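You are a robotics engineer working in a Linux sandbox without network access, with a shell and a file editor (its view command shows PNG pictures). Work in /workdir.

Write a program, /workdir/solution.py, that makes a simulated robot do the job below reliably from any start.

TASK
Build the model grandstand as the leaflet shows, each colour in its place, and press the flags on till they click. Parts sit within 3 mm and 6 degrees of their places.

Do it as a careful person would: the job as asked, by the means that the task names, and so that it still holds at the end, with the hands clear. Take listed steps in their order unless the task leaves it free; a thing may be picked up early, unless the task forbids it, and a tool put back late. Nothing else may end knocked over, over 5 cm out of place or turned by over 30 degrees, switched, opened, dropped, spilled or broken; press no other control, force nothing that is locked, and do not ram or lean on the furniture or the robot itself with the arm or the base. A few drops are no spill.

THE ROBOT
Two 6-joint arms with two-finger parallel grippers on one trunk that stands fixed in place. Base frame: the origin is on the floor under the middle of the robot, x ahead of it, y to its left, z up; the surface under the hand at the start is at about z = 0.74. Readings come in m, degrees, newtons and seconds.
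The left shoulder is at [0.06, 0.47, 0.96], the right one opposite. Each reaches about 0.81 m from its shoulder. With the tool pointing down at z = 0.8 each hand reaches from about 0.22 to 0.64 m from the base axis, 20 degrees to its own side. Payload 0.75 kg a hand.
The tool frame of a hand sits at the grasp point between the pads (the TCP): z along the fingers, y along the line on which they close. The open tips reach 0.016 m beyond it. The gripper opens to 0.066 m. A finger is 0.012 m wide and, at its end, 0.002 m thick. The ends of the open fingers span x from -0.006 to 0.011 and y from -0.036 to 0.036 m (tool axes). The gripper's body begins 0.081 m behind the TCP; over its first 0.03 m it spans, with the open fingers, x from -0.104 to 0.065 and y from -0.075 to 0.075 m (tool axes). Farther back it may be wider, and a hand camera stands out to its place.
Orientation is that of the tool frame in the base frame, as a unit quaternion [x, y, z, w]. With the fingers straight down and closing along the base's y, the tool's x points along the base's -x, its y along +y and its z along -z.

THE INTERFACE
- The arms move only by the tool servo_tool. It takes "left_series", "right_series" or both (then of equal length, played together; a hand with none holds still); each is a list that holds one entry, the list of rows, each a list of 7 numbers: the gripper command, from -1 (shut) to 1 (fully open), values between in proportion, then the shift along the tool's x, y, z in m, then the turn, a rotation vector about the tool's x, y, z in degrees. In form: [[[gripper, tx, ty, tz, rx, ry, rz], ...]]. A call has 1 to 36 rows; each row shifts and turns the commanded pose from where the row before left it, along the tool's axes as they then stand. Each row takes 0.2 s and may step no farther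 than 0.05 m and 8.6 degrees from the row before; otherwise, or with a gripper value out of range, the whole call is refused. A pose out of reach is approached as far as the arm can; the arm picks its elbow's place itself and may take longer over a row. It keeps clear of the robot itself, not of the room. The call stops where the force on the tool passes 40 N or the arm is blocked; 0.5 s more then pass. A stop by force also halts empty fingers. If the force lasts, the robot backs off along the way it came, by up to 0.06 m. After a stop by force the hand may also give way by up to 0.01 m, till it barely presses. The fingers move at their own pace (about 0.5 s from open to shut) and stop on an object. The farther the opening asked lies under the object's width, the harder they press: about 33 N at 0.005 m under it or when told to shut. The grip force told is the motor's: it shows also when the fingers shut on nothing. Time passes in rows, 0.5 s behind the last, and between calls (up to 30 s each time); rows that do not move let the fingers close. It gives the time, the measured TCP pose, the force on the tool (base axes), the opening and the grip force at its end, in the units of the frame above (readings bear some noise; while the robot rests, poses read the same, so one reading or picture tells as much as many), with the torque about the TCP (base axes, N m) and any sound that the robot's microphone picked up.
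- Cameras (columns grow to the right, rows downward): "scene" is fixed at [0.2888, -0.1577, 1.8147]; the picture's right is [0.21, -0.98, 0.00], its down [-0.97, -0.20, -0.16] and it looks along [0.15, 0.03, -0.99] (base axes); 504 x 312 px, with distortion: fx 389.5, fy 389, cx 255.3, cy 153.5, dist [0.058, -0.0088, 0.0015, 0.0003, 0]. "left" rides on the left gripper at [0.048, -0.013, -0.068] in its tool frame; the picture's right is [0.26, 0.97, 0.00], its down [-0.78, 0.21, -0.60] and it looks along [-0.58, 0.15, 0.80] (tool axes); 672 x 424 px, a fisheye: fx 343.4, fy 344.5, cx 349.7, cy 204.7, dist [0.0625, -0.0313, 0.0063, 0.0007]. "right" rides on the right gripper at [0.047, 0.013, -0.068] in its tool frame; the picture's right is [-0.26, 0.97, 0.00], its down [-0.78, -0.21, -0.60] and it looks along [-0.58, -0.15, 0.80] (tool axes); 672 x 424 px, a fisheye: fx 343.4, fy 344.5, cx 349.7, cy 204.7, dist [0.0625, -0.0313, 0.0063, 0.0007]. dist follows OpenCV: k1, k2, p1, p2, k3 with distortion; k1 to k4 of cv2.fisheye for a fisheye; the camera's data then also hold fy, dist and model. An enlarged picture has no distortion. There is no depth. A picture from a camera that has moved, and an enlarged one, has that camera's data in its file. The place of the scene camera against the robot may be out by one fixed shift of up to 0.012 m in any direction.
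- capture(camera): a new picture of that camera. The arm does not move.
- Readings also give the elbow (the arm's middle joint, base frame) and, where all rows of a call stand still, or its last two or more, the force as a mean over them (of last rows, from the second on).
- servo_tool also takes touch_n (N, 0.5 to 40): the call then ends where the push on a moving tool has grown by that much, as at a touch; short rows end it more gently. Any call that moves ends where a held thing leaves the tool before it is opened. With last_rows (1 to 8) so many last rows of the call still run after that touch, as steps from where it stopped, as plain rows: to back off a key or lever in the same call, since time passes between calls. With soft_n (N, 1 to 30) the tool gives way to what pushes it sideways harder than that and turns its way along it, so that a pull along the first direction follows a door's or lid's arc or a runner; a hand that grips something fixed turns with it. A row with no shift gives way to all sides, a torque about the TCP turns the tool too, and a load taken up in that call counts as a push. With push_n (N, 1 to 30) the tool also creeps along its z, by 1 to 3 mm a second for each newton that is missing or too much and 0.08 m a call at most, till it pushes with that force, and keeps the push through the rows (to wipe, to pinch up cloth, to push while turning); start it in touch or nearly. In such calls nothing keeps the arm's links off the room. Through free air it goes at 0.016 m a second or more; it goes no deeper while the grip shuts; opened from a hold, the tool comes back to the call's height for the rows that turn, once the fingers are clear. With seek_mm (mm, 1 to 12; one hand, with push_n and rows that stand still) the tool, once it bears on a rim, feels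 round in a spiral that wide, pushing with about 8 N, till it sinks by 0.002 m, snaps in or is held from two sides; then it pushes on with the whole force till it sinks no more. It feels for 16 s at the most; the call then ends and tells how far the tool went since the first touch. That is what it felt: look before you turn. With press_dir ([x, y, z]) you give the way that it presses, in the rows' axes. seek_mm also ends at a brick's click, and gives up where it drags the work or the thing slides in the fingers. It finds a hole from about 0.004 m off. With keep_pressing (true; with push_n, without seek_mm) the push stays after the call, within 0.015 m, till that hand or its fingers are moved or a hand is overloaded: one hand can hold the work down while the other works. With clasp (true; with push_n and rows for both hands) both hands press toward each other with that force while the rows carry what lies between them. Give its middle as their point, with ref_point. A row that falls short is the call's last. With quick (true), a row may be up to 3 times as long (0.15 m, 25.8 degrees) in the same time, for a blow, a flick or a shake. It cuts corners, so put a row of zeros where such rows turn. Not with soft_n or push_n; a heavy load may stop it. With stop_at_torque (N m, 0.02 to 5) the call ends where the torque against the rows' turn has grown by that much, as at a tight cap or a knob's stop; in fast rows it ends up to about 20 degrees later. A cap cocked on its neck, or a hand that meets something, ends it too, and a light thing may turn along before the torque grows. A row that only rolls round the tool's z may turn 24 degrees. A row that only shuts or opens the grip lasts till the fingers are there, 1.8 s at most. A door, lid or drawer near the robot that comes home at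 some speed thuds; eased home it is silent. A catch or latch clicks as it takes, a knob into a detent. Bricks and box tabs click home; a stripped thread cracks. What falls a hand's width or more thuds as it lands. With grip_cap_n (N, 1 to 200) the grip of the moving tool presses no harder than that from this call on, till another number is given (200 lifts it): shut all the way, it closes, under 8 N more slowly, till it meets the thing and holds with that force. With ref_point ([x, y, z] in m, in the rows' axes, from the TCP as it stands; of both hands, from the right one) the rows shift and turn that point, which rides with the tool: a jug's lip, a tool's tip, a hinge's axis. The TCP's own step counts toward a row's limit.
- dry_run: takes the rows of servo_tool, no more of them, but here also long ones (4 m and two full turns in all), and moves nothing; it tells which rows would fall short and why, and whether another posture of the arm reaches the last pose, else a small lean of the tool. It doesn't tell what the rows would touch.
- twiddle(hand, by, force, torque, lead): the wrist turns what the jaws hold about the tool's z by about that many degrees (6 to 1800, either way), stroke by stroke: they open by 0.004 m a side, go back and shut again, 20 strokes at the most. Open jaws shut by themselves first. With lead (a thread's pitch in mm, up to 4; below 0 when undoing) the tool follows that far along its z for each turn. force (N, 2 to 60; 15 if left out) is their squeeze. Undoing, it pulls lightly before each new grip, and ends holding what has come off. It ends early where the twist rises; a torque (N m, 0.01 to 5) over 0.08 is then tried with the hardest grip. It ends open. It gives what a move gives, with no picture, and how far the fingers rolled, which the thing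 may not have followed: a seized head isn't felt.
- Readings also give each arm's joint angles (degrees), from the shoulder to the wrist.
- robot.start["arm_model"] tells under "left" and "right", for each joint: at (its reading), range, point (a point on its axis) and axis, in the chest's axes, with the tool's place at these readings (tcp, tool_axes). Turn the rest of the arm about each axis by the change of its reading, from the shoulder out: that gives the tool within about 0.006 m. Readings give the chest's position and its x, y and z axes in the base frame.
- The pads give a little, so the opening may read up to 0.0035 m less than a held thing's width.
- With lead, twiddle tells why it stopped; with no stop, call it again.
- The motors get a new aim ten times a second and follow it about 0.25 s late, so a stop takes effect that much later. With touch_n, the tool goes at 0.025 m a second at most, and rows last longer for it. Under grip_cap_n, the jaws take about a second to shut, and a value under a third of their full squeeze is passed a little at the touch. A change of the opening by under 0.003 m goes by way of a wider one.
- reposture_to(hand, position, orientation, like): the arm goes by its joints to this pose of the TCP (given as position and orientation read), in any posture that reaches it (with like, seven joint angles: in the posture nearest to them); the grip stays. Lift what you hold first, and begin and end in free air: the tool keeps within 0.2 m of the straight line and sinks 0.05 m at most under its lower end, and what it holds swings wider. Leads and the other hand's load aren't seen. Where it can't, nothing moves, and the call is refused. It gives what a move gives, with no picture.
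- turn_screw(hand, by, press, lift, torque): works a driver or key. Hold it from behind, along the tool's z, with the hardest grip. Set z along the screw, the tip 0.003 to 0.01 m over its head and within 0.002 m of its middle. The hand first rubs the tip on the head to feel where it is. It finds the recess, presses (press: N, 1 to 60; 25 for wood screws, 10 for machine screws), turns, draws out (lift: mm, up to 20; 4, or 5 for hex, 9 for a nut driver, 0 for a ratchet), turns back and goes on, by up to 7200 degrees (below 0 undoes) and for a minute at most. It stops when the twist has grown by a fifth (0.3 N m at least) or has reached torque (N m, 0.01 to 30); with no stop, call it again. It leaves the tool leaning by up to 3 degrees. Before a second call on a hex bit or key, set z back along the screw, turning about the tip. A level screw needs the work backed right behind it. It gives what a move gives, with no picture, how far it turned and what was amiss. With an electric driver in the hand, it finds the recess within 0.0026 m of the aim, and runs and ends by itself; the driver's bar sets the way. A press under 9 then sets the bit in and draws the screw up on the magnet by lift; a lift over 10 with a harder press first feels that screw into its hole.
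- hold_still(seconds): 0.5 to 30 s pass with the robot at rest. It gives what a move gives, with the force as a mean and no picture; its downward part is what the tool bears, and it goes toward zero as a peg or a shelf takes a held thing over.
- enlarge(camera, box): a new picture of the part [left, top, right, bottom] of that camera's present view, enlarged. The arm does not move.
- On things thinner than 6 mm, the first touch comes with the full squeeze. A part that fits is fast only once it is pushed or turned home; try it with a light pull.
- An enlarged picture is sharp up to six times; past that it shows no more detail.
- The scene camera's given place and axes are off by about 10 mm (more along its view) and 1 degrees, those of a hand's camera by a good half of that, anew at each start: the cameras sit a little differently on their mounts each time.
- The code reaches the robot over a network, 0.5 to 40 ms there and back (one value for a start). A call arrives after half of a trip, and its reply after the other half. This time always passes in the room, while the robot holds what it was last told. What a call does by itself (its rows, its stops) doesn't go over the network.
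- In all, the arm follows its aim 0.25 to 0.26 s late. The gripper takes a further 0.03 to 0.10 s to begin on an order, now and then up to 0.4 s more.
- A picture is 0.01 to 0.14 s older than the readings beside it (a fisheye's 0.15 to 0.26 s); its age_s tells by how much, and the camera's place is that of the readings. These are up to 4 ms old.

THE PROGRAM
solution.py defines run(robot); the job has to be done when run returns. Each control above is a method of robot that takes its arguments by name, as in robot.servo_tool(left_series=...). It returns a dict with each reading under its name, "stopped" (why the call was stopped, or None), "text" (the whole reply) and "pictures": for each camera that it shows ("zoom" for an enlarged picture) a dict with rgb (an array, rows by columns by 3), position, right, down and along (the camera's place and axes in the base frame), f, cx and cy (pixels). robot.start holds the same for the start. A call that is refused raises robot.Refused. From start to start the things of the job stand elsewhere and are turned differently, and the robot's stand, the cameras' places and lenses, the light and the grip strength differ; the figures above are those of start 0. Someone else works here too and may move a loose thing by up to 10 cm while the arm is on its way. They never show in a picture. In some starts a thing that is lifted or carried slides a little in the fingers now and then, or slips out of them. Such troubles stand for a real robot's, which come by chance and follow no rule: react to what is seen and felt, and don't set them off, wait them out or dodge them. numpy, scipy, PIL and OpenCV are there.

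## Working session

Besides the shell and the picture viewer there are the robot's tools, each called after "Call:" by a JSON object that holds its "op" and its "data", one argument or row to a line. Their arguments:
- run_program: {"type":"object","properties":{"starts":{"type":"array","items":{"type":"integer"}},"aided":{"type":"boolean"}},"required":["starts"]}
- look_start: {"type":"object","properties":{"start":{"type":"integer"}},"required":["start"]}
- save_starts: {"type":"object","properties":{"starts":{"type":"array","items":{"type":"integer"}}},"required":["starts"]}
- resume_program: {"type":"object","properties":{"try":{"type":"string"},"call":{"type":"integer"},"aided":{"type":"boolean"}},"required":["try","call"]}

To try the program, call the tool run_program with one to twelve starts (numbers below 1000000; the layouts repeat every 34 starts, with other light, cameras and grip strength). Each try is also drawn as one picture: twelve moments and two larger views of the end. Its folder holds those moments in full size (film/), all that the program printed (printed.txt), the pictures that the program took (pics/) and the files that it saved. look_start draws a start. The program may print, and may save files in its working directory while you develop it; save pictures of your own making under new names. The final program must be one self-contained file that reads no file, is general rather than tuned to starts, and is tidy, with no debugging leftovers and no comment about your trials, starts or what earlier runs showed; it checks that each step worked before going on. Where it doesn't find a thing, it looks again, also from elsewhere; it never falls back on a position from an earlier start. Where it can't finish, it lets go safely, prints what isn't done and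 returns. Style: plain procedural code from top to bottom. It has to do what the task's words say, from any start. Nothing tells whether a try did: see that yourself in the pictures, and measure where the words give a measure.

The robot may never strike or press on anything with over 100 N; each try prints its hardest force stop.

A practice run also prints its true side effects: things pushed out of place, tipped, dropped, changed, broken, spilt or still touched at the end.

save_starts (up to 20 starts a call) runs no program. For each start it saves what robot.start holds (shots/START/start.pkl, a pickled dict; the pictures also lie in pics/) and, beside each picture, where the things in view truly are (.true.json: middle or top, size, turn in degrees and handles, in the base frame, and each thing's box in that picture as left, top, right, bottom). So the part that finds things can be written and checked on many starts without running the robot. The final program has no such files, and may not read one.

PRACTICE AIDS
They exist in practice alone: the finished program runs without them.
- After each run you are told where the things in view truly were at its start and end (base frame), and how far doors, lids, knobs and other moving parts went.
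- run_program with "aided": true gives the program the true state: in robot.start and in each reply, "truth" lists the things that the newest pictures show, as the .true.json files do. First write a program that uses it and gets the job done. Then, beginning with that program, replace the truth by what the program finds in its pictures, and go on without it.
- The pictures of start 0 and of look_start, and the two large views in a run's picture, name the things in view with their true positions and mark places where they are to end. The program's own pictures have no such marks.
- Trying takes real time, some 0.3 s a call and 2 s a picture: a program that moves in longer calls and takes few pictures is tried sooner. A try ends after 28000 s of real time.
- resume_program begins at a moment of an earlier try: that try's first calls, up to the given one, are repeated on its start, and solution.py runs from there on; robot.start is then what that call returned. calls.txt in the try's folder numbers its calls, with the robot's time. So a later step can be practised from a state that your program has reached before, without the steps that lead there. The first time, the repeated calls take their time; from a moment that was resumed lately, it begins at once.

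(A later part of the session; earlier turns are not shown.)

View /tmp/m.png

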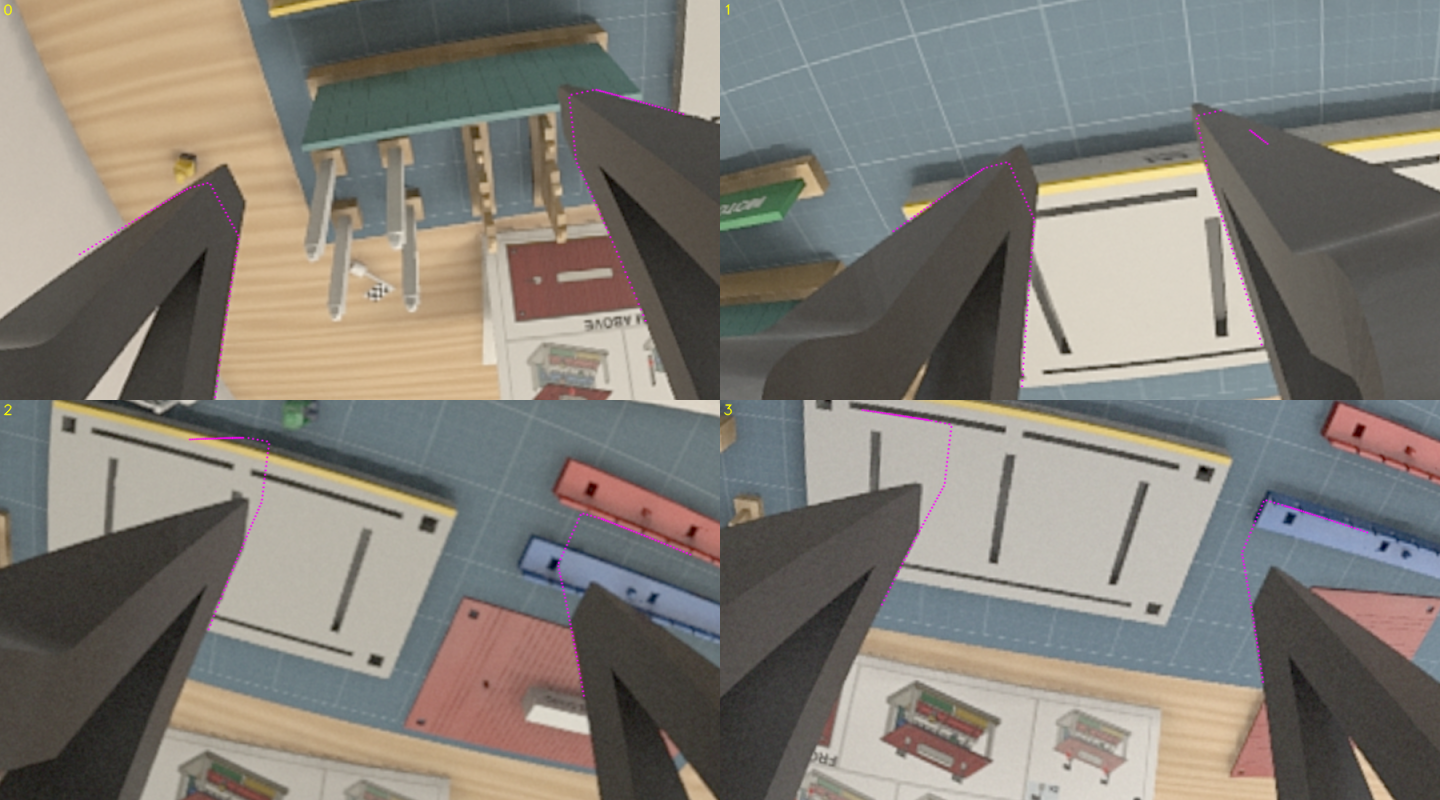

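```bash
cd /workdir && ls -la . src dev runs | head -100 && cat src/a_geom.py
```

```text
.:
total 44
drwxr-xr-x  8 agent agent 4096 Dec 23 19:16 .
drwxr-xr-x 22 root  root  4096 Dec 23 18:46 ..
drwxr-xr-x  2 agent agent 4096 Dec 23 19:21 dev
-rw-r--r--  1 agent agent  695 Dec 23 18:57 mm.py
-rw-r--r--  1 agent agent  840 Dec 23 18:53 montage.py
drwxr-xr-x  2 agent agent 4096 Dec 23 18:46 pics
drwxr-xr-x 16 agent agent 4096 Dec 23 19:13 runs
drwxr-xr-x 22 agent agent 4096 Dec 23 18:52 shots
-rw-r--r--  1 agent agent 3976 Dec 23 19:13 solution.py
drwxr-xr-x  2 agent agent 4096 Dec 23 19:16 src
drwxr-xr-x  3 agent agent 4096 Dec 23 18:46 start0

dev:
total 52
drwxr-xr-x 2 agent agent 4096 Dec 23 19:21 .
drwxr-xr-x 8 agent agent 4096 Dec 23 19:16 ..
-rw-r--r-- 1 agent agent  632 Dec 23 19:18 basem.py
-rw-r--r-- 1 agent agent  738 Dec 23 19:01 e1.py
-rw-r--r-- 1 agent agent 1147 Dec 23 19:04 e2.py
-rw-r--r-- 1 agent agent 1994 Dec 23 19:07 e3.py
-rw-r--r-- 1 agent agent  798 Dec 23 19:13 e4.py
-rw-r--r-- 1 agent agent  348 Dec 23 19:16 env.py
-rw-r--r-- 1 agent agent  639 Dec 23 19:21 fingm.py
-rw-r--r-- 1 agent agent 1174 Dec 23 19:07 kin0.py
-rw-r--r-- 1 agent agent 2004 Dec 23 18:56 lib0.py
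-rw-r--r-- 1 agent agent 1205 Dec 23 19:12 plot.py
-rw-r--r-- 1 agent agent 3551 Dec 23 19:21 tools.py

runs:
total 64
drwxr-xr-x 16 agent agent 4096 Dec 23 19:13 .
drwxr-xr-x  8 agent agent 4096 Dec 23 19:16 ..
drwxr-xr-x  3 agent agent 4096 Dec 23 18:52 002_start1
drwxr-xr-x  4 agent agent 4096 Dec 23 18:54 003_start1
drwxr-xr-x  4 agent agent 4096 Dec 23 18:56 004_start1
drwxr-xr-x  4 agent agent 4096 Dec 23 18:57 005_start1
drwxr-xr-x  4 agent agent 4096 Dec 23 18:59 006_start1
drwxr-xr-x  4 agent agent 4096 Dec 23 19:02 007_start0
drwxr-xr-x  4 agent agent 4096 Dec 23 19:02 007_start11
drwxr-xr-x  4 agent agent 4096 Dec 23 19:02 007_start15
drwxr-xr-x  4 agent agent 4096 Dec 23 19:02 007_start4
drwxr-xr-x  4 agent agent 4096 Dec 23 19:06 008_start1
drwxr-xr-x  4 agent agent 4096 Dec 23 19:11 009_start1
drwxr-xr-x  4 agent agent 4096 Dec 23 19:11 009_start12
drwxr-xr-x  4 agent agent 4096 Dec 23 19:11 009_start5
drwxr-xr-x  4 agent agent 4096 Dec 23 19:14 010_start1

src:
total 24
drwxr-xr-x 2 agent agent 4096 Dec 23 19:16 .
drwxr-xr-x 8 agent agent 4096 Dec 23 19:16 ..
-rw-r--r-- 1 agent agent 7605 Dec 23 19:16 a_geom.py
-rw-r--r-- 1 agent agent 7952 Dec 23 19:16 b_fit.py
"""Builds the model grandstand.

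The hand cameras measure every part by fitting a model of its edges to their
pictures. Each part is gripped, brought over its place, lined up by sight, put
in by touch and checked by sight. Lengths are in metres, angles in degrees and
poses are 4 x 4 matrices.
"""
import itertools

import cv2
import numpy as np
from scipy.spatial import ConvexHull
from scipy.spatial.transform import Rotation

MM = 0.001


# ---------------------------------------------------------------- geometry

def pose(shift=(0, 0, 0), turn=(0, 0, 0)):
    """A pose from a shift and a rotation vector."""
    T = np.eye(4)
    T[:3, :3] = Rotation.from_rotvec(np.radians(turn)).as_matrix()
    T[:3, 3] = shift
    return T


def inv(T):
    out = np.eye(4)
    out[:3, :3] = T[:3, :3].T
    out[:3, 3] = -T[:3, :3].T @ T[:3, 3]
    return out


def moved(T, points):
    return np.asarray(points) @ T[:3, :3].T + T[:3, 3]


def turn_of(T):
    return Rotation.from_matrix(T[:3, :3]).as_rotvec(degrees=True)


def twist_of(T):
    """Shift and rotation vector (radians) of a pose, as six numbers."""
    return np.r_[T[:3, 3], np.radians(turn_of(T))]


def from_twist(x):
    return pose(x[:3], np.degrees(x[3:]))


def unit(v):
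    v = np.asarray(v, float)
    return v / np.maximum(np.linalg.norm(v, axis=-1, keepdims=True), 1e-12)


def norm(v):
    return float(np.linalg.norm(v))


def spread(shift_mm, turn_deg):
    """Covariance of a twist, from its standard deviations."""
    return np.diag(np.r_[np.ones(3) * shift_mm * MM, np.radians(np.ones(3) * turn_deg)] ** 2)


def carried_spread(cov, T):
    """The covariance of a twist in one frame, told in a frame where that one has the pose T."""
    A = np.zeros((6, 6))
    A[:3, :3] = A[3:, 3:] = T[:3, :3]
    A[:3, 3:] = np.cross(T[:3, 3], T[:3, :3].T).T
    return A @ cov @ A.T


# ---------------------------------------------------------------- shapes

def solid(corners_mm):
    """A convex solid: its corners, its faces and its edges with the normals of their two faces."""
    corners = np.asarray(corners_mm, float) * MM
    hull = ConvexHull(corners)
    edges = []
    for i, face in enumerate(hull.simplices):
        for k, j in enumerate(hull.neighbors[i]):
            if j > i and hull.equations[i, :3] @ hull.equations[j, :3] < 0.9995:
                a, b = corners[np.delete(face, k)]
                edges.append((a, b, hull.equations[i, :3], hull.equations[j, :3]))
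    _, first = np.unique(hull.equations.round(5) + 0.0, axis=0, return_index=True)
    corners = corners[hull.vertices]
    middle = (corners.min(0) + corners.max(0)) / 2
    return dict(corners=corners, planes=hull.equations[first], edges=edges, middle=middle,
                radius=np.linalg.norm(corners - middle, axis=1).max())


def ring(x, y, z, half_x, half_y):
    return [(x + i * half_x, y + j * half_y, z) for i, j in ((-1, -1), (1, -1), (1, 1), (-1, 1))]


def box(xs, ys, zs):
    return solid(list(itertools.product(xs, ys, zs)))


def column(x, y, levels):
    """A solid with the rectangular sections (z, half_x, half_y)."""
    return solid([p for z, half_x, half_y in levels for p in ring(x, y, z, half_x, half_y)])


def lathe(x, y, levels, sides=20):
    """A solid with the round sections (z, radius)."""
    angles = np.arange(sides) * 2 * np.pi / sides
    return solid([(x + r * np.cos(a), y + r * np.sin(a), z) for z, r in levels for a in angles])


def rim(x, y, z, half_x, half_y):
    """The four edges of a hole in a level face, each with the way to its dark side."""
    corners = np.array(ring(x, y, z, half_x, half_y)) * MM
    ends = np.roll(corners, -1, axis=0)
    return [(a, b, np.cross((0, 0, 1), unit(b - a))) for a, b in zip(corners, ends)]


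def make_model(solids, marks=(), step_mm=2.0):
    """Points along all outer edges of the solids and along the marks on their level faces."""
    up = np.array([0, 0, 1.0])
    lines = [(a, b, n1, n2, np.zeros(3), i) for i, s in enumerate(solids) for a, b, n1, n2 in s["edges"]]
    lines += [(a, b, up, up, dark, -1) for a, b, dark in marks]
    rows = []
    for a, b, n1, n2, dark, owner in lines:
        count = max(1, round(norm(b - a) / (step_mm * MM)))
        for t in (np.arange(count) + 0.5) / count:
            rows.append(np.r_[a + t * (b - a), unit(b - a), n1, n2, dark, owner])
    rows = np.array(rows)
    keep = np.ones(len(rows), bool)
    for i, s in enumerate(solids):
        others = (rows[:, 15] != i) & (rows[:, 15] >= 0)
        for n in (rows[:, 6:9], rows[:, 9:12]):
            keep &= ~(others & (depth_in(s, rows[:, :3] + n * 0.05 * MM) > -0.01 * MM))
    rows = rows[keep]
    crease = (rows[:, 15] < 0) | (np.sum(rows[:, 6:9] * rows[:, 9:12], 1) < 0.6)
    return dict(solids=solids, at=rows[:, :3], way=rows[:, 3:6], n1=rows[:, 6:9], n2=rows[:, 9:12],
                dark=rows[:, 12:15], crease=crease)


def depth_in(s, points):
    """How deep the points lie in a solid; outside it, minus a lower bound of their distance."""
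    return -(points @ s["planes"][:, :3].T + s["planes"][:, 3]).max(-1)


def shaded(solids, eye, points, margin):
    """Which of the points the solids, grown by the margin, hide from the eye."""
    hidden = np.zeros(len(points), bool)
    rays = points - eye
    length = np.linalg.norm(rays, axis=1)
    rays = rays / length[:, None]
    for s in solids:
        offset = s["middle"] - eye
        near = np.flatnonzero(~hidden & (offset @ offset - (rays @ offset) ** 2 < (s["radius"] + 2 * abs(margin)) ** 2))
        if len(near):
            start = s["planes"][:, :3] @ eye + s["planes"][:, 3] - margin
            rate = rays[near] @ s["planes"][:, :3].T
            t = -start / np.where(np.abs(rate) < 1e-9, 1e-9, rate)
            enter = np.maximum(np.where(rate < 0, t, 0).max(1), 0)
            leave = np.where(rate >= 0, t, 9).min(1)
            hidden[near] = enter < np.minimum(leave, length[near] - 4 * max(margin, 0))
    return hidden


# ---------------------------------------------------------------- pictures

def to_pixels(pic, P):
    """Pixels of points given in the camera's frame."""
    x, y, z = P[..., 0], P[..., 1], P[..., 2]
    if pic.get("model") == "fisheye":
        r = np.maximum(np.hypot(x, y), 1e-9)
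        angle = np.minimum(np.arctan2(r, z), 1.5)
        k, a2 = pic["dist"], angle * angle
        scale = angle * (1 + a2 * (k[0] + a2 * (k[1] + a2 * (k[2] + a2 * k[3])))) / r
    else:
        scale = 1 / np.maximum(z, 1e-3)
    return np.stack([pic["f"] * x * scale + pic["cx"], pic.get("fy", pic["f"]) * y * scale + pic["cy"]], -1) - 0.5


def to_rays(pic, uv):
    """Unit rays, in the camera's frame, through the pixels."""
    x = (uv[..., 0] + 0.5 - pic["cx"]) / pic["f"]
    y = (uv[..., 1] + 0.5 - pic["cy"]) / pic.get("fy", pic["f"])
    if pic.get("model") != "fisheye":
        return unit(np.stack([x, y, np.ones_like(x)], -1))
    r = np.maximum(np.hypot(x, y), 1e-9)
    k, angle = pic["dist"], r
    for _ in range(8):
        a2 = angle * angle
        angle = r / (1 + a2 * (k[0] + a2 * (k[1] + a2 * (k[2] + a2 * k[3]))))
    return np.stack([x / r * np.sin(angle), y / r * np.sin(angle), np.cos(angle)], -1)


def in_picture(pic, uv, border):
    height, width = pic["rgb"].shape[:2]
    return (uv[..., 0] > border) & (uv[..., 0] < width - 1 - border) & (uv[..., 1] > border) & (uv[..., 1] < height - 1 - border)


def sample(image, uv):
    """The image's values at an (n, m, 2) array of pixels."""
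    uv = uv.astype(np.float32)
    return cv2.remap(image, uv[..., 0], uv[..., 1], cv2.INTER_LINEAR, borderMode=cv2.BORDER_REPLICATE)
```

```bash
cd /workdir && cat src/b_fit.py dev/env.py dev/tools.py dev/basem.py dev/fingm.py dev/lib0.py dev/kin0.py
```

```text
# ---------------------------------------------------------------- fitting models to pictures

WAYS = 12


def smooth(pic):
    if "smooth" not in pic:
        pic["smooth"] = cv2.GaussianBlur(pic["rgb"].astype(np.float32), (0, 0), 0.8)
    return pic["smooth"]


def edge_maps(pic, level):
    """How much each pixel, or its neighbourhood of 2 ** level pixels, looks like an edge of each direction."""
    maps = pic.setdefault("edge maps", {})
    if not maps:
        image = cv2.GaussianBlur(smooth(pic), (0, 0), 0.7)
        gx, gy = cv2.Sobel(image, -1, 1, 0, scale=0.125), cv2.Sobel(image, -1, 0, 1, scale=0.125)
        ones = np.ones((1, 3), np.float32)
        xx, yy, xy = cv2.transform(gx * gx, ones), cv2.transform(gy * gy, ones), cv2.transform(gx * gy, ones)
        size, angle = cv2.cartToPolar(xx - yy, 2 * xy)
        size = np.sqrt(size)
        size = size * size / (size * size + np.float32(30))
        cos, sin = size * np.cos(angle), size * np.sin(angle)
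        full = []
        for k in range(WAYS):
            c, s = np.float32(np.cos(2 * np.pi * k / WAYS)), np.float32(np.sin(2 * np.pi * k / WAYS))
            full.append(np.clip((cos * c + sin * s - 0.6 * size) * 640, 0, 255).astype(np.uint8))
        maps[0] = np.array(full)
    if level not in maps:
        finer = edge_maps(pic, level - 1)
        wide = [cv2.addWeighted(cv2.dilate(m, np.ones((3, 3), np.uint8)), 0.6, m, 0.4, 0) for m in finer]
        maps[level] = np.array([cv2.pyrDown(m) for m in wide])
    return maps[level]


def outline(pic, model, T, blockers=(), most=500):
    """The model's edge points that the camera sees if the model has the pose T in its frame."""
    eye = inv(T)[:3, 3]
    to_eye = unit(eye - model["at"])
    f1, f2 = np.sum(to_eye * model["n1"], 1), np.sum(to_eye * model["n2"], 1)
    contour = (f1 > 0) != (f2 > 0)
    P = moved(T, model["at"])
    uv = to_pixels(pic, P)
    shows = (contour | (model["crease"] & (np.minimum(f1, f2) > 0.12))) & (P[:, 2] > 0.01) & in_picture(pic, uv, 3)
    shows &= np.abs(np.sum(to_eye * model["way"], 1)) < 0.97
    ids = np.flatnonzero(shows)
    ids = ids[np.linspace(0, len(ids) - 1, min(len(ids), 2 * most)).astype(int)]
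    ids = ids[~shaded(model["solids"], eye, model["at"][ids], -0.1 * MM)]
    for solids, B, margin in blockers:
        ids = ids[~shaded(solids, inv(B)[:3, 3], moved(inv(B), P[ids]), margin)]
    ids = ids[np.linspace(0, len(ids) - 1, min(len(ids), most)).astype(int)]
    P, uv, at = P[ids], uv[ids], model["at"][ids]
    D = np.stack([(to_pixels(pic, P + 1e-5 * axis) - uv) / 1e-5 for axis in T[:3, :3].T], -1)
    along = unit(np.einsum("nij,nj->ni", D, model["way"][ids]))
    normal = along[:, ::-1] * (1, -1)
    inward = np.where(contour[ids, None], -unit(model["n1"][ids] + model["n2"][ids]), model["dark"][ids])
    normal *= np.where(np.einsum("ni,nij,nj->n", normal, D, inward) > 0, -1, 1)[:, None]
    return dict(ids=ids, uv=uv, normal=normal, J=np.concatenate([D, np.cross(at[:, None], D)], -1),
                contour=contour[ids], signed=model["dark"][ids].any(1))


def edge_offsets(pic, seen, reach):
    """For each outline point, how far off along its normal the likeliest edge lies, and how clear it is."""
    steps = np.arange(-reach - 1, reach + 1.01, 0.5)
    line = seen["uv"][:, None] + steps[:, None] * seen["normal"][:, None]
    side = (seen["normal"][:, ::-1] * (1, -1))[:, None]
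    profile = sum(sample(smooth(pic), line + k * side) for k in (-1.2, 0, 1.2)) / 3
    change = profile[:, 2:] - profile[:, :-2]
    size = np.linalg.norm(change, axis=-1)
    size = np.where(seen["signed"][:, None] & (change.sum(-1) < 0), 0, size)
    before, middle, after = size[:, :-2], size[:, 1:-1], size[:, 2:]
    clear = middle ** 2 / (middle ** 2 + 40) * (middle >= before) * (middle > after)
    merit = clear * np.sqrt(middle / (size.max(1, keepdims=True) + 1e-6)) * np.exp(-(steps[2:-2] / reach) ** 2)
    best = merit.argmax(1)
    pick = np.arange(len(best)), best
    shift = 0.25 * (before[pick] - after[pick]) / np.minimum(before[pick] - 2 * middle[pick] + after[pick], -1e-6)
    return steps[2:-2][best] + np.clip(shift, -0.25, 0.25), clear[pick]


def refine(views, model, T, cov, start=None, reaches=(4, 3, 2, 2), most=500):
    """Draws the model onto the nearest edges. Views are (picture, camera pose, blockers); T and cov are the prior."""
    prior = np.linalg.inv(cov)
    now = T if start is None else start
    for reach in reaches:
        rows, offsets, weights = [np.zeros((0, 6))], [[]], [[]]
        for pic, camera, blockers in views:
            to_camera = inv(camera)
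            seen = outline(pic, model, to_camera @ now, [(s, to_camera @ B, m) for s, B, m in blockers], most)
            if len(seen["ids"]):
                offset, clear = edge_offsets(pic, seen, reach)
                rows.append(np.einsum("ni,nij->nj", seen["normal"], seen["J"]))
                offsets.append(offset)
                weights.append(clear)
        J, offset, clear = np.concatenate(rows), np.concatenate(offsets), np.concatenate(weights)
        gap = twist_of(inv(now) @ T)
        x = np.zeros(6)
        share = min(1, 60 / max(len(J), 1)) / 0.6 ** 2
        for width in (reach, reach * 0.7, reach * 0.5, reach * 0.35, reach * 0.35):
            w = clear * share / (1 + ((offset - J @ x) / width) ** 2) ** 2
            info = J.T @ (J * w[:, None]) + prior
            x = np.linalg.solve(info, J.T @ (w * offset) + prior @ gap)
        now = now @ from_twist(x)
    match = clear * np.exp(-((offset - J @ x) / 1.2) ** 2)
    gap = twist_of(inv(now) @ T)
    return dict(pose=now, cov=np.linalg.inv(info), score=match.sum() / max(len(J), 1), count=len(J),
                strain=gap @ prior @ gap)


def search(view, model, T, cov, rng, tries=1500, keep=3):
    """The poses within the prior that best cover edges of the picture, by annealed sampling."""
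    pic, camera, blockers = view
    to_camera = inv(camera)
    seen = outline(pic, model, to_camera @ T, [(s, to_camera @ B, m) for s, B, m in blockers], 160)
    if len(seen["ids"]) < 8:
        return [T]
    root = np.linalg.cholesky(cov)
    G = (seen["J"] @ root).reshape(-1, 6)
    gains, axes = np.linalg.eigh(G.T @ G / len(seen["ids"]))
    gains = np.sqrt(np.maximum(gains, 1e-9))
    root, G = root @ axes, (G @ axes).astype(np.float32)
    way = np.round(np.arctan2(seen["normal"][:, 1], seen["normal"][:, 0]) / np.pi * WAYS).astype(int) % WAYS
    top = int(np.clip(np.log2(gains.max() / 2), 0, 3))
    Z = rng.normal(size=(2 * tries, 6))
    for stage, level in enumerate(np.repeat(np.arange(top, -1, -1), 2)):
        if stage:
            Z = Z[rng.choice(len(Z), tries, p=chance)]
            Z = Z + rng.normal(size=Z.shape) * np.minimum(2.0 ** level / gains, 0.5) * rng.uniform(0.1, 1, (tries, 1))
        maps = edge_maps(pic, level)
        uv = ((Z.astype(np.float32) @ G.T).reshape(len(Z), -1, 2) + seen["uv"].astype(np.float32)) / 2 ** level + 0.5
        u, v = np.clip(uv[..., 0].astype(int), 0, maps.shape[2] - 1), np.clip(uv[..., 1].astype(int), 0, maps.shape[1] - 1)
        merit = maps[way, v, u].mean(1) / 255 - 0.004 * np.sum(Z * Z, 1)
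        chance = 1 / (np.argsort(np.argsort(-merit)) + 0.02 * tries) ** 2
        chance /= chance.sum()
    found = []
    for z in Z[np.argsort(-merit)[:tries // 2]]:
        if len(found) < keep and all(norm((z - other) * gains) > 3 for other in found):
            found.append(z)
    return [T @ from_twist(root @ z) for z in found]


def fit(views, model, T, cov, rng=np.random.default_rng(0)):
    """The pose of the model, known roughly as T with the covariance cov, that best matches the views."""
    starts = [T] + search(views[-1], model, T, cov, rng)
    rough = [refine(views, model, T, cov, start, (4, 2), 200) for start in starts]
    best = max(rough, key=lambda r: r["score"] - 0.003 * r["strain"])
    return refine(views, model, T, cov, best["pose"], (3, 2, 2))
import os,sys,pickle,json,time,glob
os.environ['OMP_NUM_THREADS']='1'; os.environ['OPENBLAS_NUM_THREADS']='1'
for _f in sorted(glob.glob('/workdir/src/*.py')): exec(compile(open(_f).read(),_f,'exec'))
exec(open('/workdir/dev/tools.py').read()); exec(open('/workdir/dev/plot.py').read())
np.set_printoptions(precision=2,suppress=True,linewidth=170)
import glob
def loadpic(run,idx,start=None):
    d=glob.glob('/workdir/runs/%03d_start%s'%(run,'*' if start is None else start))[0]
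    f=glob.glob(d+'/pics/%03d_*.json'%idx)[0]
    c=json.load(open(f)); c={k:(np.array(v) if isinstance(v,list) else v) for k,v in c.items()}
    c['rgb']=cv2.imread(f[:-4]+'png')[:,:,::-1].copy(); return c
def save(img,out='/tmp/m.png'): cv2.imwrite(out,np.ascontiguousarray(img[:,:,::-1]))
def tile(ims,cols,out='/tmp/m.png',scale=1.0,labels=None):
    import sys; sys.path.insert(0,'/workdir')
    from montage import montage
    montage([np.ascontiguousarray(i[:,:,::-1]) for i in ims],cols,out,scale,labels)
def campose(c):
    T=np.eye(4); T[:3,:3]=Rotation.from_matrix(np.c_[c['right'],c['down'],c['along']]).as_matrix(); T[:3,3]=c['position']; return T
def draw(img,view,model,T,col=(255,0,255),sc=1):
    pic,camera,blockers=view; tc=inv(camera)
    seen=outline(pic,model,tc@T,[(s,tc@B,m) for s,B,m in blockers],3000)
    for u,v in seen['uv']: cv2.circle(img,(int(((u+.5)*sc-.5)*16),int(((v+.5)*sc-.5)*16)),10,col,-1,cv2.LINE_AA,4)
    return img
def big(pic,sc=1,gam=1): 
    im=cv2.resize(pic['rgb'],None,fx=sc,fy=sc,interpolation=cv2.INTER_CUBIC)
    return im if gam==1 else (255*(im/255.)**gam).astype(np.uint8)
from scipy.spatial import cKDTree
def fitdims(build,p,free,items,iters=6,reach=3,verbose=True,psig=2.0):
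    """items: list of dict(views,pose,cov,[prior]); fits the params and each item's pose."""
    p=dict(p); p0=dict(p)
    for it in items: it.setdefault('prior',it['pose'].copy())
    for k in range(iters):
        cache={}
        def get(arg):
            if arg not in cache:
                M=build(p,*arg); key=lambda m:np.c_[m['at']*1000,np.abs(m['way'])*2,(m['n1']+m['n2'])*2]
                dP=[]
                for f in free:
                    q=dict(p); q[f]+=0.01; M2=build(q,*arg); d,i=cKDTree(key(M2)).query(key(M))
                    dP.append(np.where((d<0.1)[:,None],(M2['at'][i]-M['at'])/0.01,0))
                cache[arg]=M,np.array(dP)
            return cache[arg]
        n=len(free); N=n+6*len(items)
        rows=[];offs=[];cl=[]
        for a,it in enumerate(items):
            for pic,camera,bl,*arg in it['views']:
                M,dP=get(tuple(arg))
                tc=inv(camera); seen=outline(pic,M,tc@it['pose'],[(s,tc@B,m) for s,B,m in bl],1500)
                if len(seen['ids'])==0: continue
                o,c=edge_offsets(pic,seen,reach*(2 if k<2 else 1)*(1 if pic.get('model') else 1.7)); Jn=np.einsum('ni,nij->nj',seen['normal'],seen['J'])
                R=np.zeros((len(o),N)); R[:,:n]=np.einsum('nj,fnj->nf',Jn[:,:3],dP[:,seen['ids']]); R[:,n+6*a:n+6*a+6]=Jn
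                rows.append(R);offs.append(o);cl.append(c)
        J=np.concatenate(rows);o=np.concatenate(offs);c=np.concatenate(cl)
        Pr=np.zeros((N,N)); g=np.zeros(N); Pr[:n,:n]=np.eye(n)/psig**2; g[:n]=[p0[f]-p[f] for f in free]
        for a,it in enumerate(items):
            s=slice(n+6*a,n+6*a+6); Pr[s,s]=np.linalg.inv(it['cov']); g[s]=twist_of(inv(it['pose'])@it['prior'])
        x=np.zeros(N)
        for wd in (4,3,2,1.5,1,1):
            w=c/(1+((o-J@x)/wd)**2)**2; H=J.T@(J*w[:,None])+Pr; x=np.linalg.solve(H,J.T@(w*o)+Pr@g)
        for i,f in enumerate(free): p[f]+=x[i]
        for a,it in enumerate(items): it['pose']=it['pose']@from_twist(x[n+6*a:n+6*a+6])
    sd=np.sqrt(np.diag(np.linalg.inv(H)))
    if verbose: print(' '.join('%s=%.2f(%.2f)'%(f,p[f],sd[i]) for i,f in enumerate(free)),'| med resid %.2f px'%np.median(np.abs(o-J@x)))
    return p
def base(p):
    marks=[]
    for y in (-p['fy'],0,p['fy']): marks+=rim(p['fx'],y,0,p['fl'],p['fw'])
    for y in (-1,1):
        marks+=rim(p['bx'],y*p['by'],0,p['bw'],p['bl'])
        for x in (p['px0'],p['px1']): marks+=rim(x,y*p['py'],0,p['pw'],p['pw'])
    marks+=rim(p['wx'],0,0,p['ww'],p['wl'])
    x=np.array([p['ye'],0,0])*MM
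    marks.append((x+(0,-0.12,0),x+(0,0.12,0),np.zeros(3)))
    return make_model([box((p['X0'],p['X']),(-p['Y'],p['Y']),(-p['H'],0))],marks)
pb=dict(X0=-66,X=66,Y=126,H=16,fx=0,fy=80,fl=39.15,fw=3.2,bx=-53,by=51,bw=2.2,bl=46.2,px0=-53,px1=53,py=113,pw=5.2,wx=53,ww=2.2,wl=97.2,ye=-62)
MB=base(pb)
def readtool(r,h):
    T=np.eye(4); T[:3,:3]=Rotation.from_quat(r[h+'_orientation']).as_matrix(); T[:3,3]=r[h+'_position']; return T
def fingers(p,w):
    sol=[]
    for s in (-1,1):
        pts=[]
        for z,k in ((p['zt'],'0'),(-20,'1')):
            pts+=[(p['a'+k],s*(w/2+p['i'+k]),z),(p['b'+k],s*(w/2+p['i'+k]),z),(p['b'+k],s*(w/2+p['o'+k]),z),(p['a'+k],s*(w/2+p['o'+k]),z)]
        sol.append(solid(pts))
    m=make_model(sol,step_mm=1.0)
    keep=m['at'][:,2]>-0.016
    m={k:(v if k=='solids' else v[keep]) for k,v in m.items()}; m['crease'][:]=False
    return m
pf=dict(zt=16,a0=-3.3,b0=8.5,i0=0,o0=2,a1=-18,b1=20,i1=1,o1=20)
import numpy as np, pickle, json, cv2
from scipy.spatial.transform import Rotation as Rot
S = {}
DOWN = Rot.from_matrix(np.array([[-1,0,0],[0,1,0],[0,0,-1]]).T)
def yawR(a, tilt=0): return Rot.from_euler('z',a,degrees=True)*DOWN*Rot.from_euler('y',tilt,degrees=True)
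def pose(h):
    r = S['r']
    return np.array(r[h+'_position']), Rot.from_quat(r[h+'_orientation'])
def move(h, p, R, g=None, step=0.03, **kw):
    robot=S['robot']
    if g is None: g=S.get('g'+h,1.0)
    S['g'+h]=g
    p0, R0 = pose(h)
    d = np.array(p)-p0; w = (R0.inv()*R).as_rotvec(degrees=True)
    n = int(max(1, np.ceil(np.linalg.norm(d)/step), np.ceil(np.linalg.norm(w)/7)))
    rows=[]
    for i in range(n):
        Ri = R0*Rot.from_rotvec(w*i/n, degrees=True)
        rows.append([g, *Ri.inv().apply(d/n), *(w/n)])
    r = robot.servo_tool(**{h+'_series':[[list(map(float,x)) for x in rows]]}, **kw)
    S['r']=r
    p1,R1=pose(h)
    print(h,'err',np.round((p1-p)*1000,1), np.round((R1*R.inv()).as_rotvec(degrees=True),2), r['stopped'], r[h+'_ft_force'])
    return r
def project(c,P):
    P=np.atleast_2d(P)-c['position']
    x,y,z=P@c['right'],P@c['down'],P@c['along']
    a,b=x/z,y/z
    if c.get('model')=='fisheye':
        r=np.hypot(x,y); th=np.arctan2(r,z); k=c['dist']
        td=th*(1+k[0]*th**2+k[1]*th**4+k[2]*th**6+k[3]*th**8)
        a,b=x/r*td,y/r*td
    elif c.get('model')=='radial':
        k=c['dist']; r2=a*a+b*b; s=1+k[0]*r2+k[1]*r2*r2+k[4]*r2**3
        a,b=a*s+2*k[2]*a*b+k[3]*(r2+2*a*a), b*s+k[2]*(r2+2*b*b)+2*k[3]*a*b
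    return np.c_[c['f']*a+c['cx'], c.get('fy',c['f'])*b+c['cy']]
def cap(cam):
    r=S['robot'].capture(camera=cam); S['cam'+cam]=r['pictures'][cam]; S['truth']=r.get('truth'); return r['pictures'][cam]
def zoom(cam,P,half):
    u,v=project(S['cam'+cam],P)[0]
    H,W=S['cam'+cam]['rgb'].shape[:2]
    u=np.clip(u,half,W-half); v=np.clip(v,half,H-half)
    r=S['robot'].enlarge(camera=cam,box=[int(u-half),int(v-half),int(u+half),int(v+half)])
    return r['pictures']['zoom']
J6=[0,1,3,4,5,6]
def T_of(p,R):
    T=np.eye(4); T[:3,:3]=R.as_matrix() if hasattr(R,'as_matrix') else R; T[:3,3]=p; return T
def fk(m,q,chest=np.array([0,0,0.96])):
    at=np.array(m['at'])[J6]; P=np.array(m['point'])[J6]+chest; A=np.array(m['axis'])[J6]
    A=A/np.linalg.norm(A,axis=1)[:,None]
    T=np.eye(4); pts=[];axs=[]
    for j in range(6):
        pts.append(T[:3,:3]@P[j]+T[:3,3]); axs.append(T[:3,:3]@A[j])
        R=Rot.from_rotvec(A[j]*np.radians(q[j]-at[j])).as_matrix()
        T=T@T_of(P[j]-R@P[j],R)
    T=T@T_of(np.array(m['tcp'])+chest,Rot.from_matrix(np.array(m['tool_axes']).T))
    pts=np.array(pts);axs=np.array(axs)
    J=np.vstack([np.cross(axs,T[:3,3]-pts).T,axs.T])
    return T,J,pts,axs
def ik(m,T,q):
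    q=np.array(q,float)
    for i in range(20):
        Tq,J,_,_=fk(m,q)
        e=np.r_[T[:3,3]-Tq[:3,3],Rot.from_matrix(T[:3,:3]@Tq[:3,:3].T).as_rotvec()]
        if np.abs(e).max()<1e-6: break
        q+=np.degrees(np.clip(np.linalg.solve(J.T@J+1e-7*np.eye(6),J.T@e),-0.3,0.3))
    return q
def rowof(A,B,g):
    D=np.linalg.inv(A)@B
    return [float(g),*map(float,D[:3,3]),*map(float,Rot.from_matrix(D[:3,:3]).as_rotvec(degrees=True))]
```

View /workdir/start0/pics/000_scene.png

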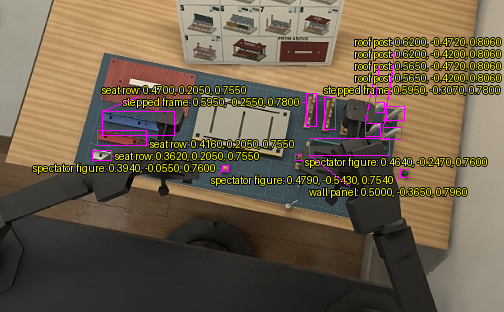

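```bash
cd /workdir && cat dev/e3.py && cat mm.py montage.py && ls runs/006_start1/pics | head -80 && ls runs/009_start1/pics | wc -l
```

```text
def run(robot):
    S['robot']=robot; S['r']=robot.start
    L=[]
    h='right'; m=robot.start['arm_model'][h]
    move('left',[0.25,0.45,1.08],DOWN)
    print(robot.dry_run(right_series=[[[1,0.01,0,0,0,0,0]]])['text'])
    C={'T':T_of(*pose(h))}
    def send(Ts,g=1.0,still=2,pic=False,tag=''):
        rows=[]
        for T in Ts: rows.append(rowof(C['T'],T,g)); C['T']=T
        rows+=[[g,0,0,0,0,0,0]]*still
        r=robot.servo_tool(right_series=[rows]); S['r']=r
        d={k:v for k,v in r.items() if k.startswith('right') or k in('t','stopped')}
        d['cmd']=C['T'].copy(); d['tag']=tag
        if pic: d['pic']=cap(h)
        L.append(d)
    def goto(p,R,**k):
        T0=C['T']; T1=T_of(p,R); w=Rot.from_matrix(T0[:3,:3].T@T1[:3,:3]).as_rotvec()
        n=int(max(1,np.ceil(np.linalg.norm(T1[:3,3]-T0[:3,3])/0.03),np.ceil(np.degrees(np.linalg.norm(w))/7)))
        send([T_of(T0[:3,3]+(T1[:3,3]-T0[:3,3])*(i+1)/n,T0[:3,:3]@Rot.from_rotvec(w*(i+1)/n).as_matrix()) for i in range(n)],**k)
    goto([0.35,-0.1,1.0],DOWN)
    goto([0.41,-0.07,0.90],yawR(0,0),pic=True,tag='g')
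    q0=ik(m,C['T'],np.array(S['r']['right_joint angles'])[J6])
    rng=np.random.default_rng(0)
    dq=np.zeros(6); sg=np.array([1,-1,1,-1,1,1.])
    for i in range(70):
        dq+=sg*0.25
        for j in range(6):
            if abs(dq[j])>=[1.5,2.2,2.5,2,1.8,1.2][j]: sg[j]=-np.sign(dq[j])
        send([fk(m,q0+dq)[0]],pic=(i%2==0),tag='s')
    for p,yaw,tilt in [([0.45,-0.12,0.88],0,0),([0.45,0.0,0.88],0,0),([0.38,0.0,0.92],0,0),([0.38,-0.14,0.92],0,0),([0.43,-0.07,0.98],0,20),([0.43,-0.07,0.9],45,0),([0.43,-0.07,0.9],90,0),([0.45,-0.07,0.9],135,0),([0.43,-0.07,0.9],0,0),([0.43,-0.07,0.9],-45,0),([0.43,-0.07,0.9],-90,0),([0.42,-0.07,0.85],0,0),([0.35,-0.07,0.85],0,-25),([0.30,-0.07,0.88],0,0)]:
        goto(p,yawR(yaw,tilt),pic=True,tag='g')
    for g in (0.5,0,-0.5,-1):
        send([C['T']],g=g,still=4,pic=True,tag='f')
    pickle.dump((robot.start['arm_model'],L),open('data.pkl','wb'))
import cv2,glob,sys
from montage import montage
# usage: mm.py run cols scale rot [idx...]
run=glob.glob('runs/%03d_*'%int(sys.argv[1]))[0]
fs=sorted(glob.glob(run+'/pics/*.png'),key=lambda f:int(f.split('/')[-1].split('_')[0]))
fs=[f for f in fs if '/000_' not in f]
if len(sys.argv)>5:
    ids=[]
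    for a in sys.argv[5:]:
        if '-' in a: x,y=a.split('-'); ids+=list(range(int(x),int(y)+1))
        else: ids.append(int(a))
    fs=[f for f in fs if int(f.split('/')[-1].split('_')[0]) in ids]
ims=[cv2.imread(f) for f in fs]
if int(sys.argv[4]): ims=[cv2.rotate(i,cv2.ROTATE_180) for i in ims]
montage(ims,int(sys.argv[2]),'/tmp/m.png',float(sys.argv[3]),[f.split('/')[-1] for f in fs])
import sys, cv2, numpy as np
def montage(files, cols, out, scale=1.0, labels=None):
    ims=[cv2.imread(f) if isinstance(f,str) else f for f in files]
    if scale!=1: ims=[cv2.resize(i,None,fx=scale,fy=scale,interpolation=cv2.INTER_AREA if scale<1 else cv2.INTER_CUBIC) for i in ims]
    h=max(i.shape[0] for i in ims); w=max(i.shape[1] for i in ims)
    rows=(len(ims)+cols-1)//cols
    M=np.zeros((rows*h,cols*w,3),np.uint8)
    for k,i in enumerate(ims):
        r,c=divmod(k,cols); M[r*h:r*h+i.shape[0],c*w:c*w+i.shape[1]]=i
        t=labels[k] if labels else (files[k][-28:] if isinstance(files[k],str) else str(k))
        cv2.putText(M,t,(c*w+3,r*h+14),cv2.FONT_HERSHEY_SIMPLEX,0.45,(0,255,255),1,cv2.LINE_AA)
    cv2.imwrite(out,M)
if __name__=='__main__':
    montage(sys.argv[4:],int(sys.argv[2]),sys.argv[1],float(sys.argv[3]))
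000_left.json
000_left.png
000_right.json
000_right.png
000_scene.json
000_scene.png
002_left.json
002_left.png
003_zoom.json
003_zoom.png
004_zoom.json
004_zoom.png
005_zoom.json
005_zoom.png
006_zoom.json
006_zoom.png
008_left.json
008_left.png
009_zoom.json
009_zoom.png
010_zoom.json
010_zoom.png
011_zoom.json
011_zoom.png
016_right.json
016_right.png
017_zoom.json
017_zoom.png
018_zoom.json
018_zoom.png
021_right.json
021_right.png
022_zoom.json
022_zoom.png
023_zoom.json
023_zoom.png
024_zoom.json
024_zoom.png
026_right.json
026_right.png
027_zoom.json
027_zoom.png
028_zoom.json
028_zoom.png
029_zoom.json
029_zoom.png
032_right.json
032_right.png
034_right.json
034_right.png
114
```

```bash
cd /workdir && python mm.py 6 3 0.75 1 3-6 9-11 17 18 && cp /tmp/m.png /tmp/m1.png && python mm.py 6 3 0.75 1 22-24 27-29
```

```text
(no output)
```

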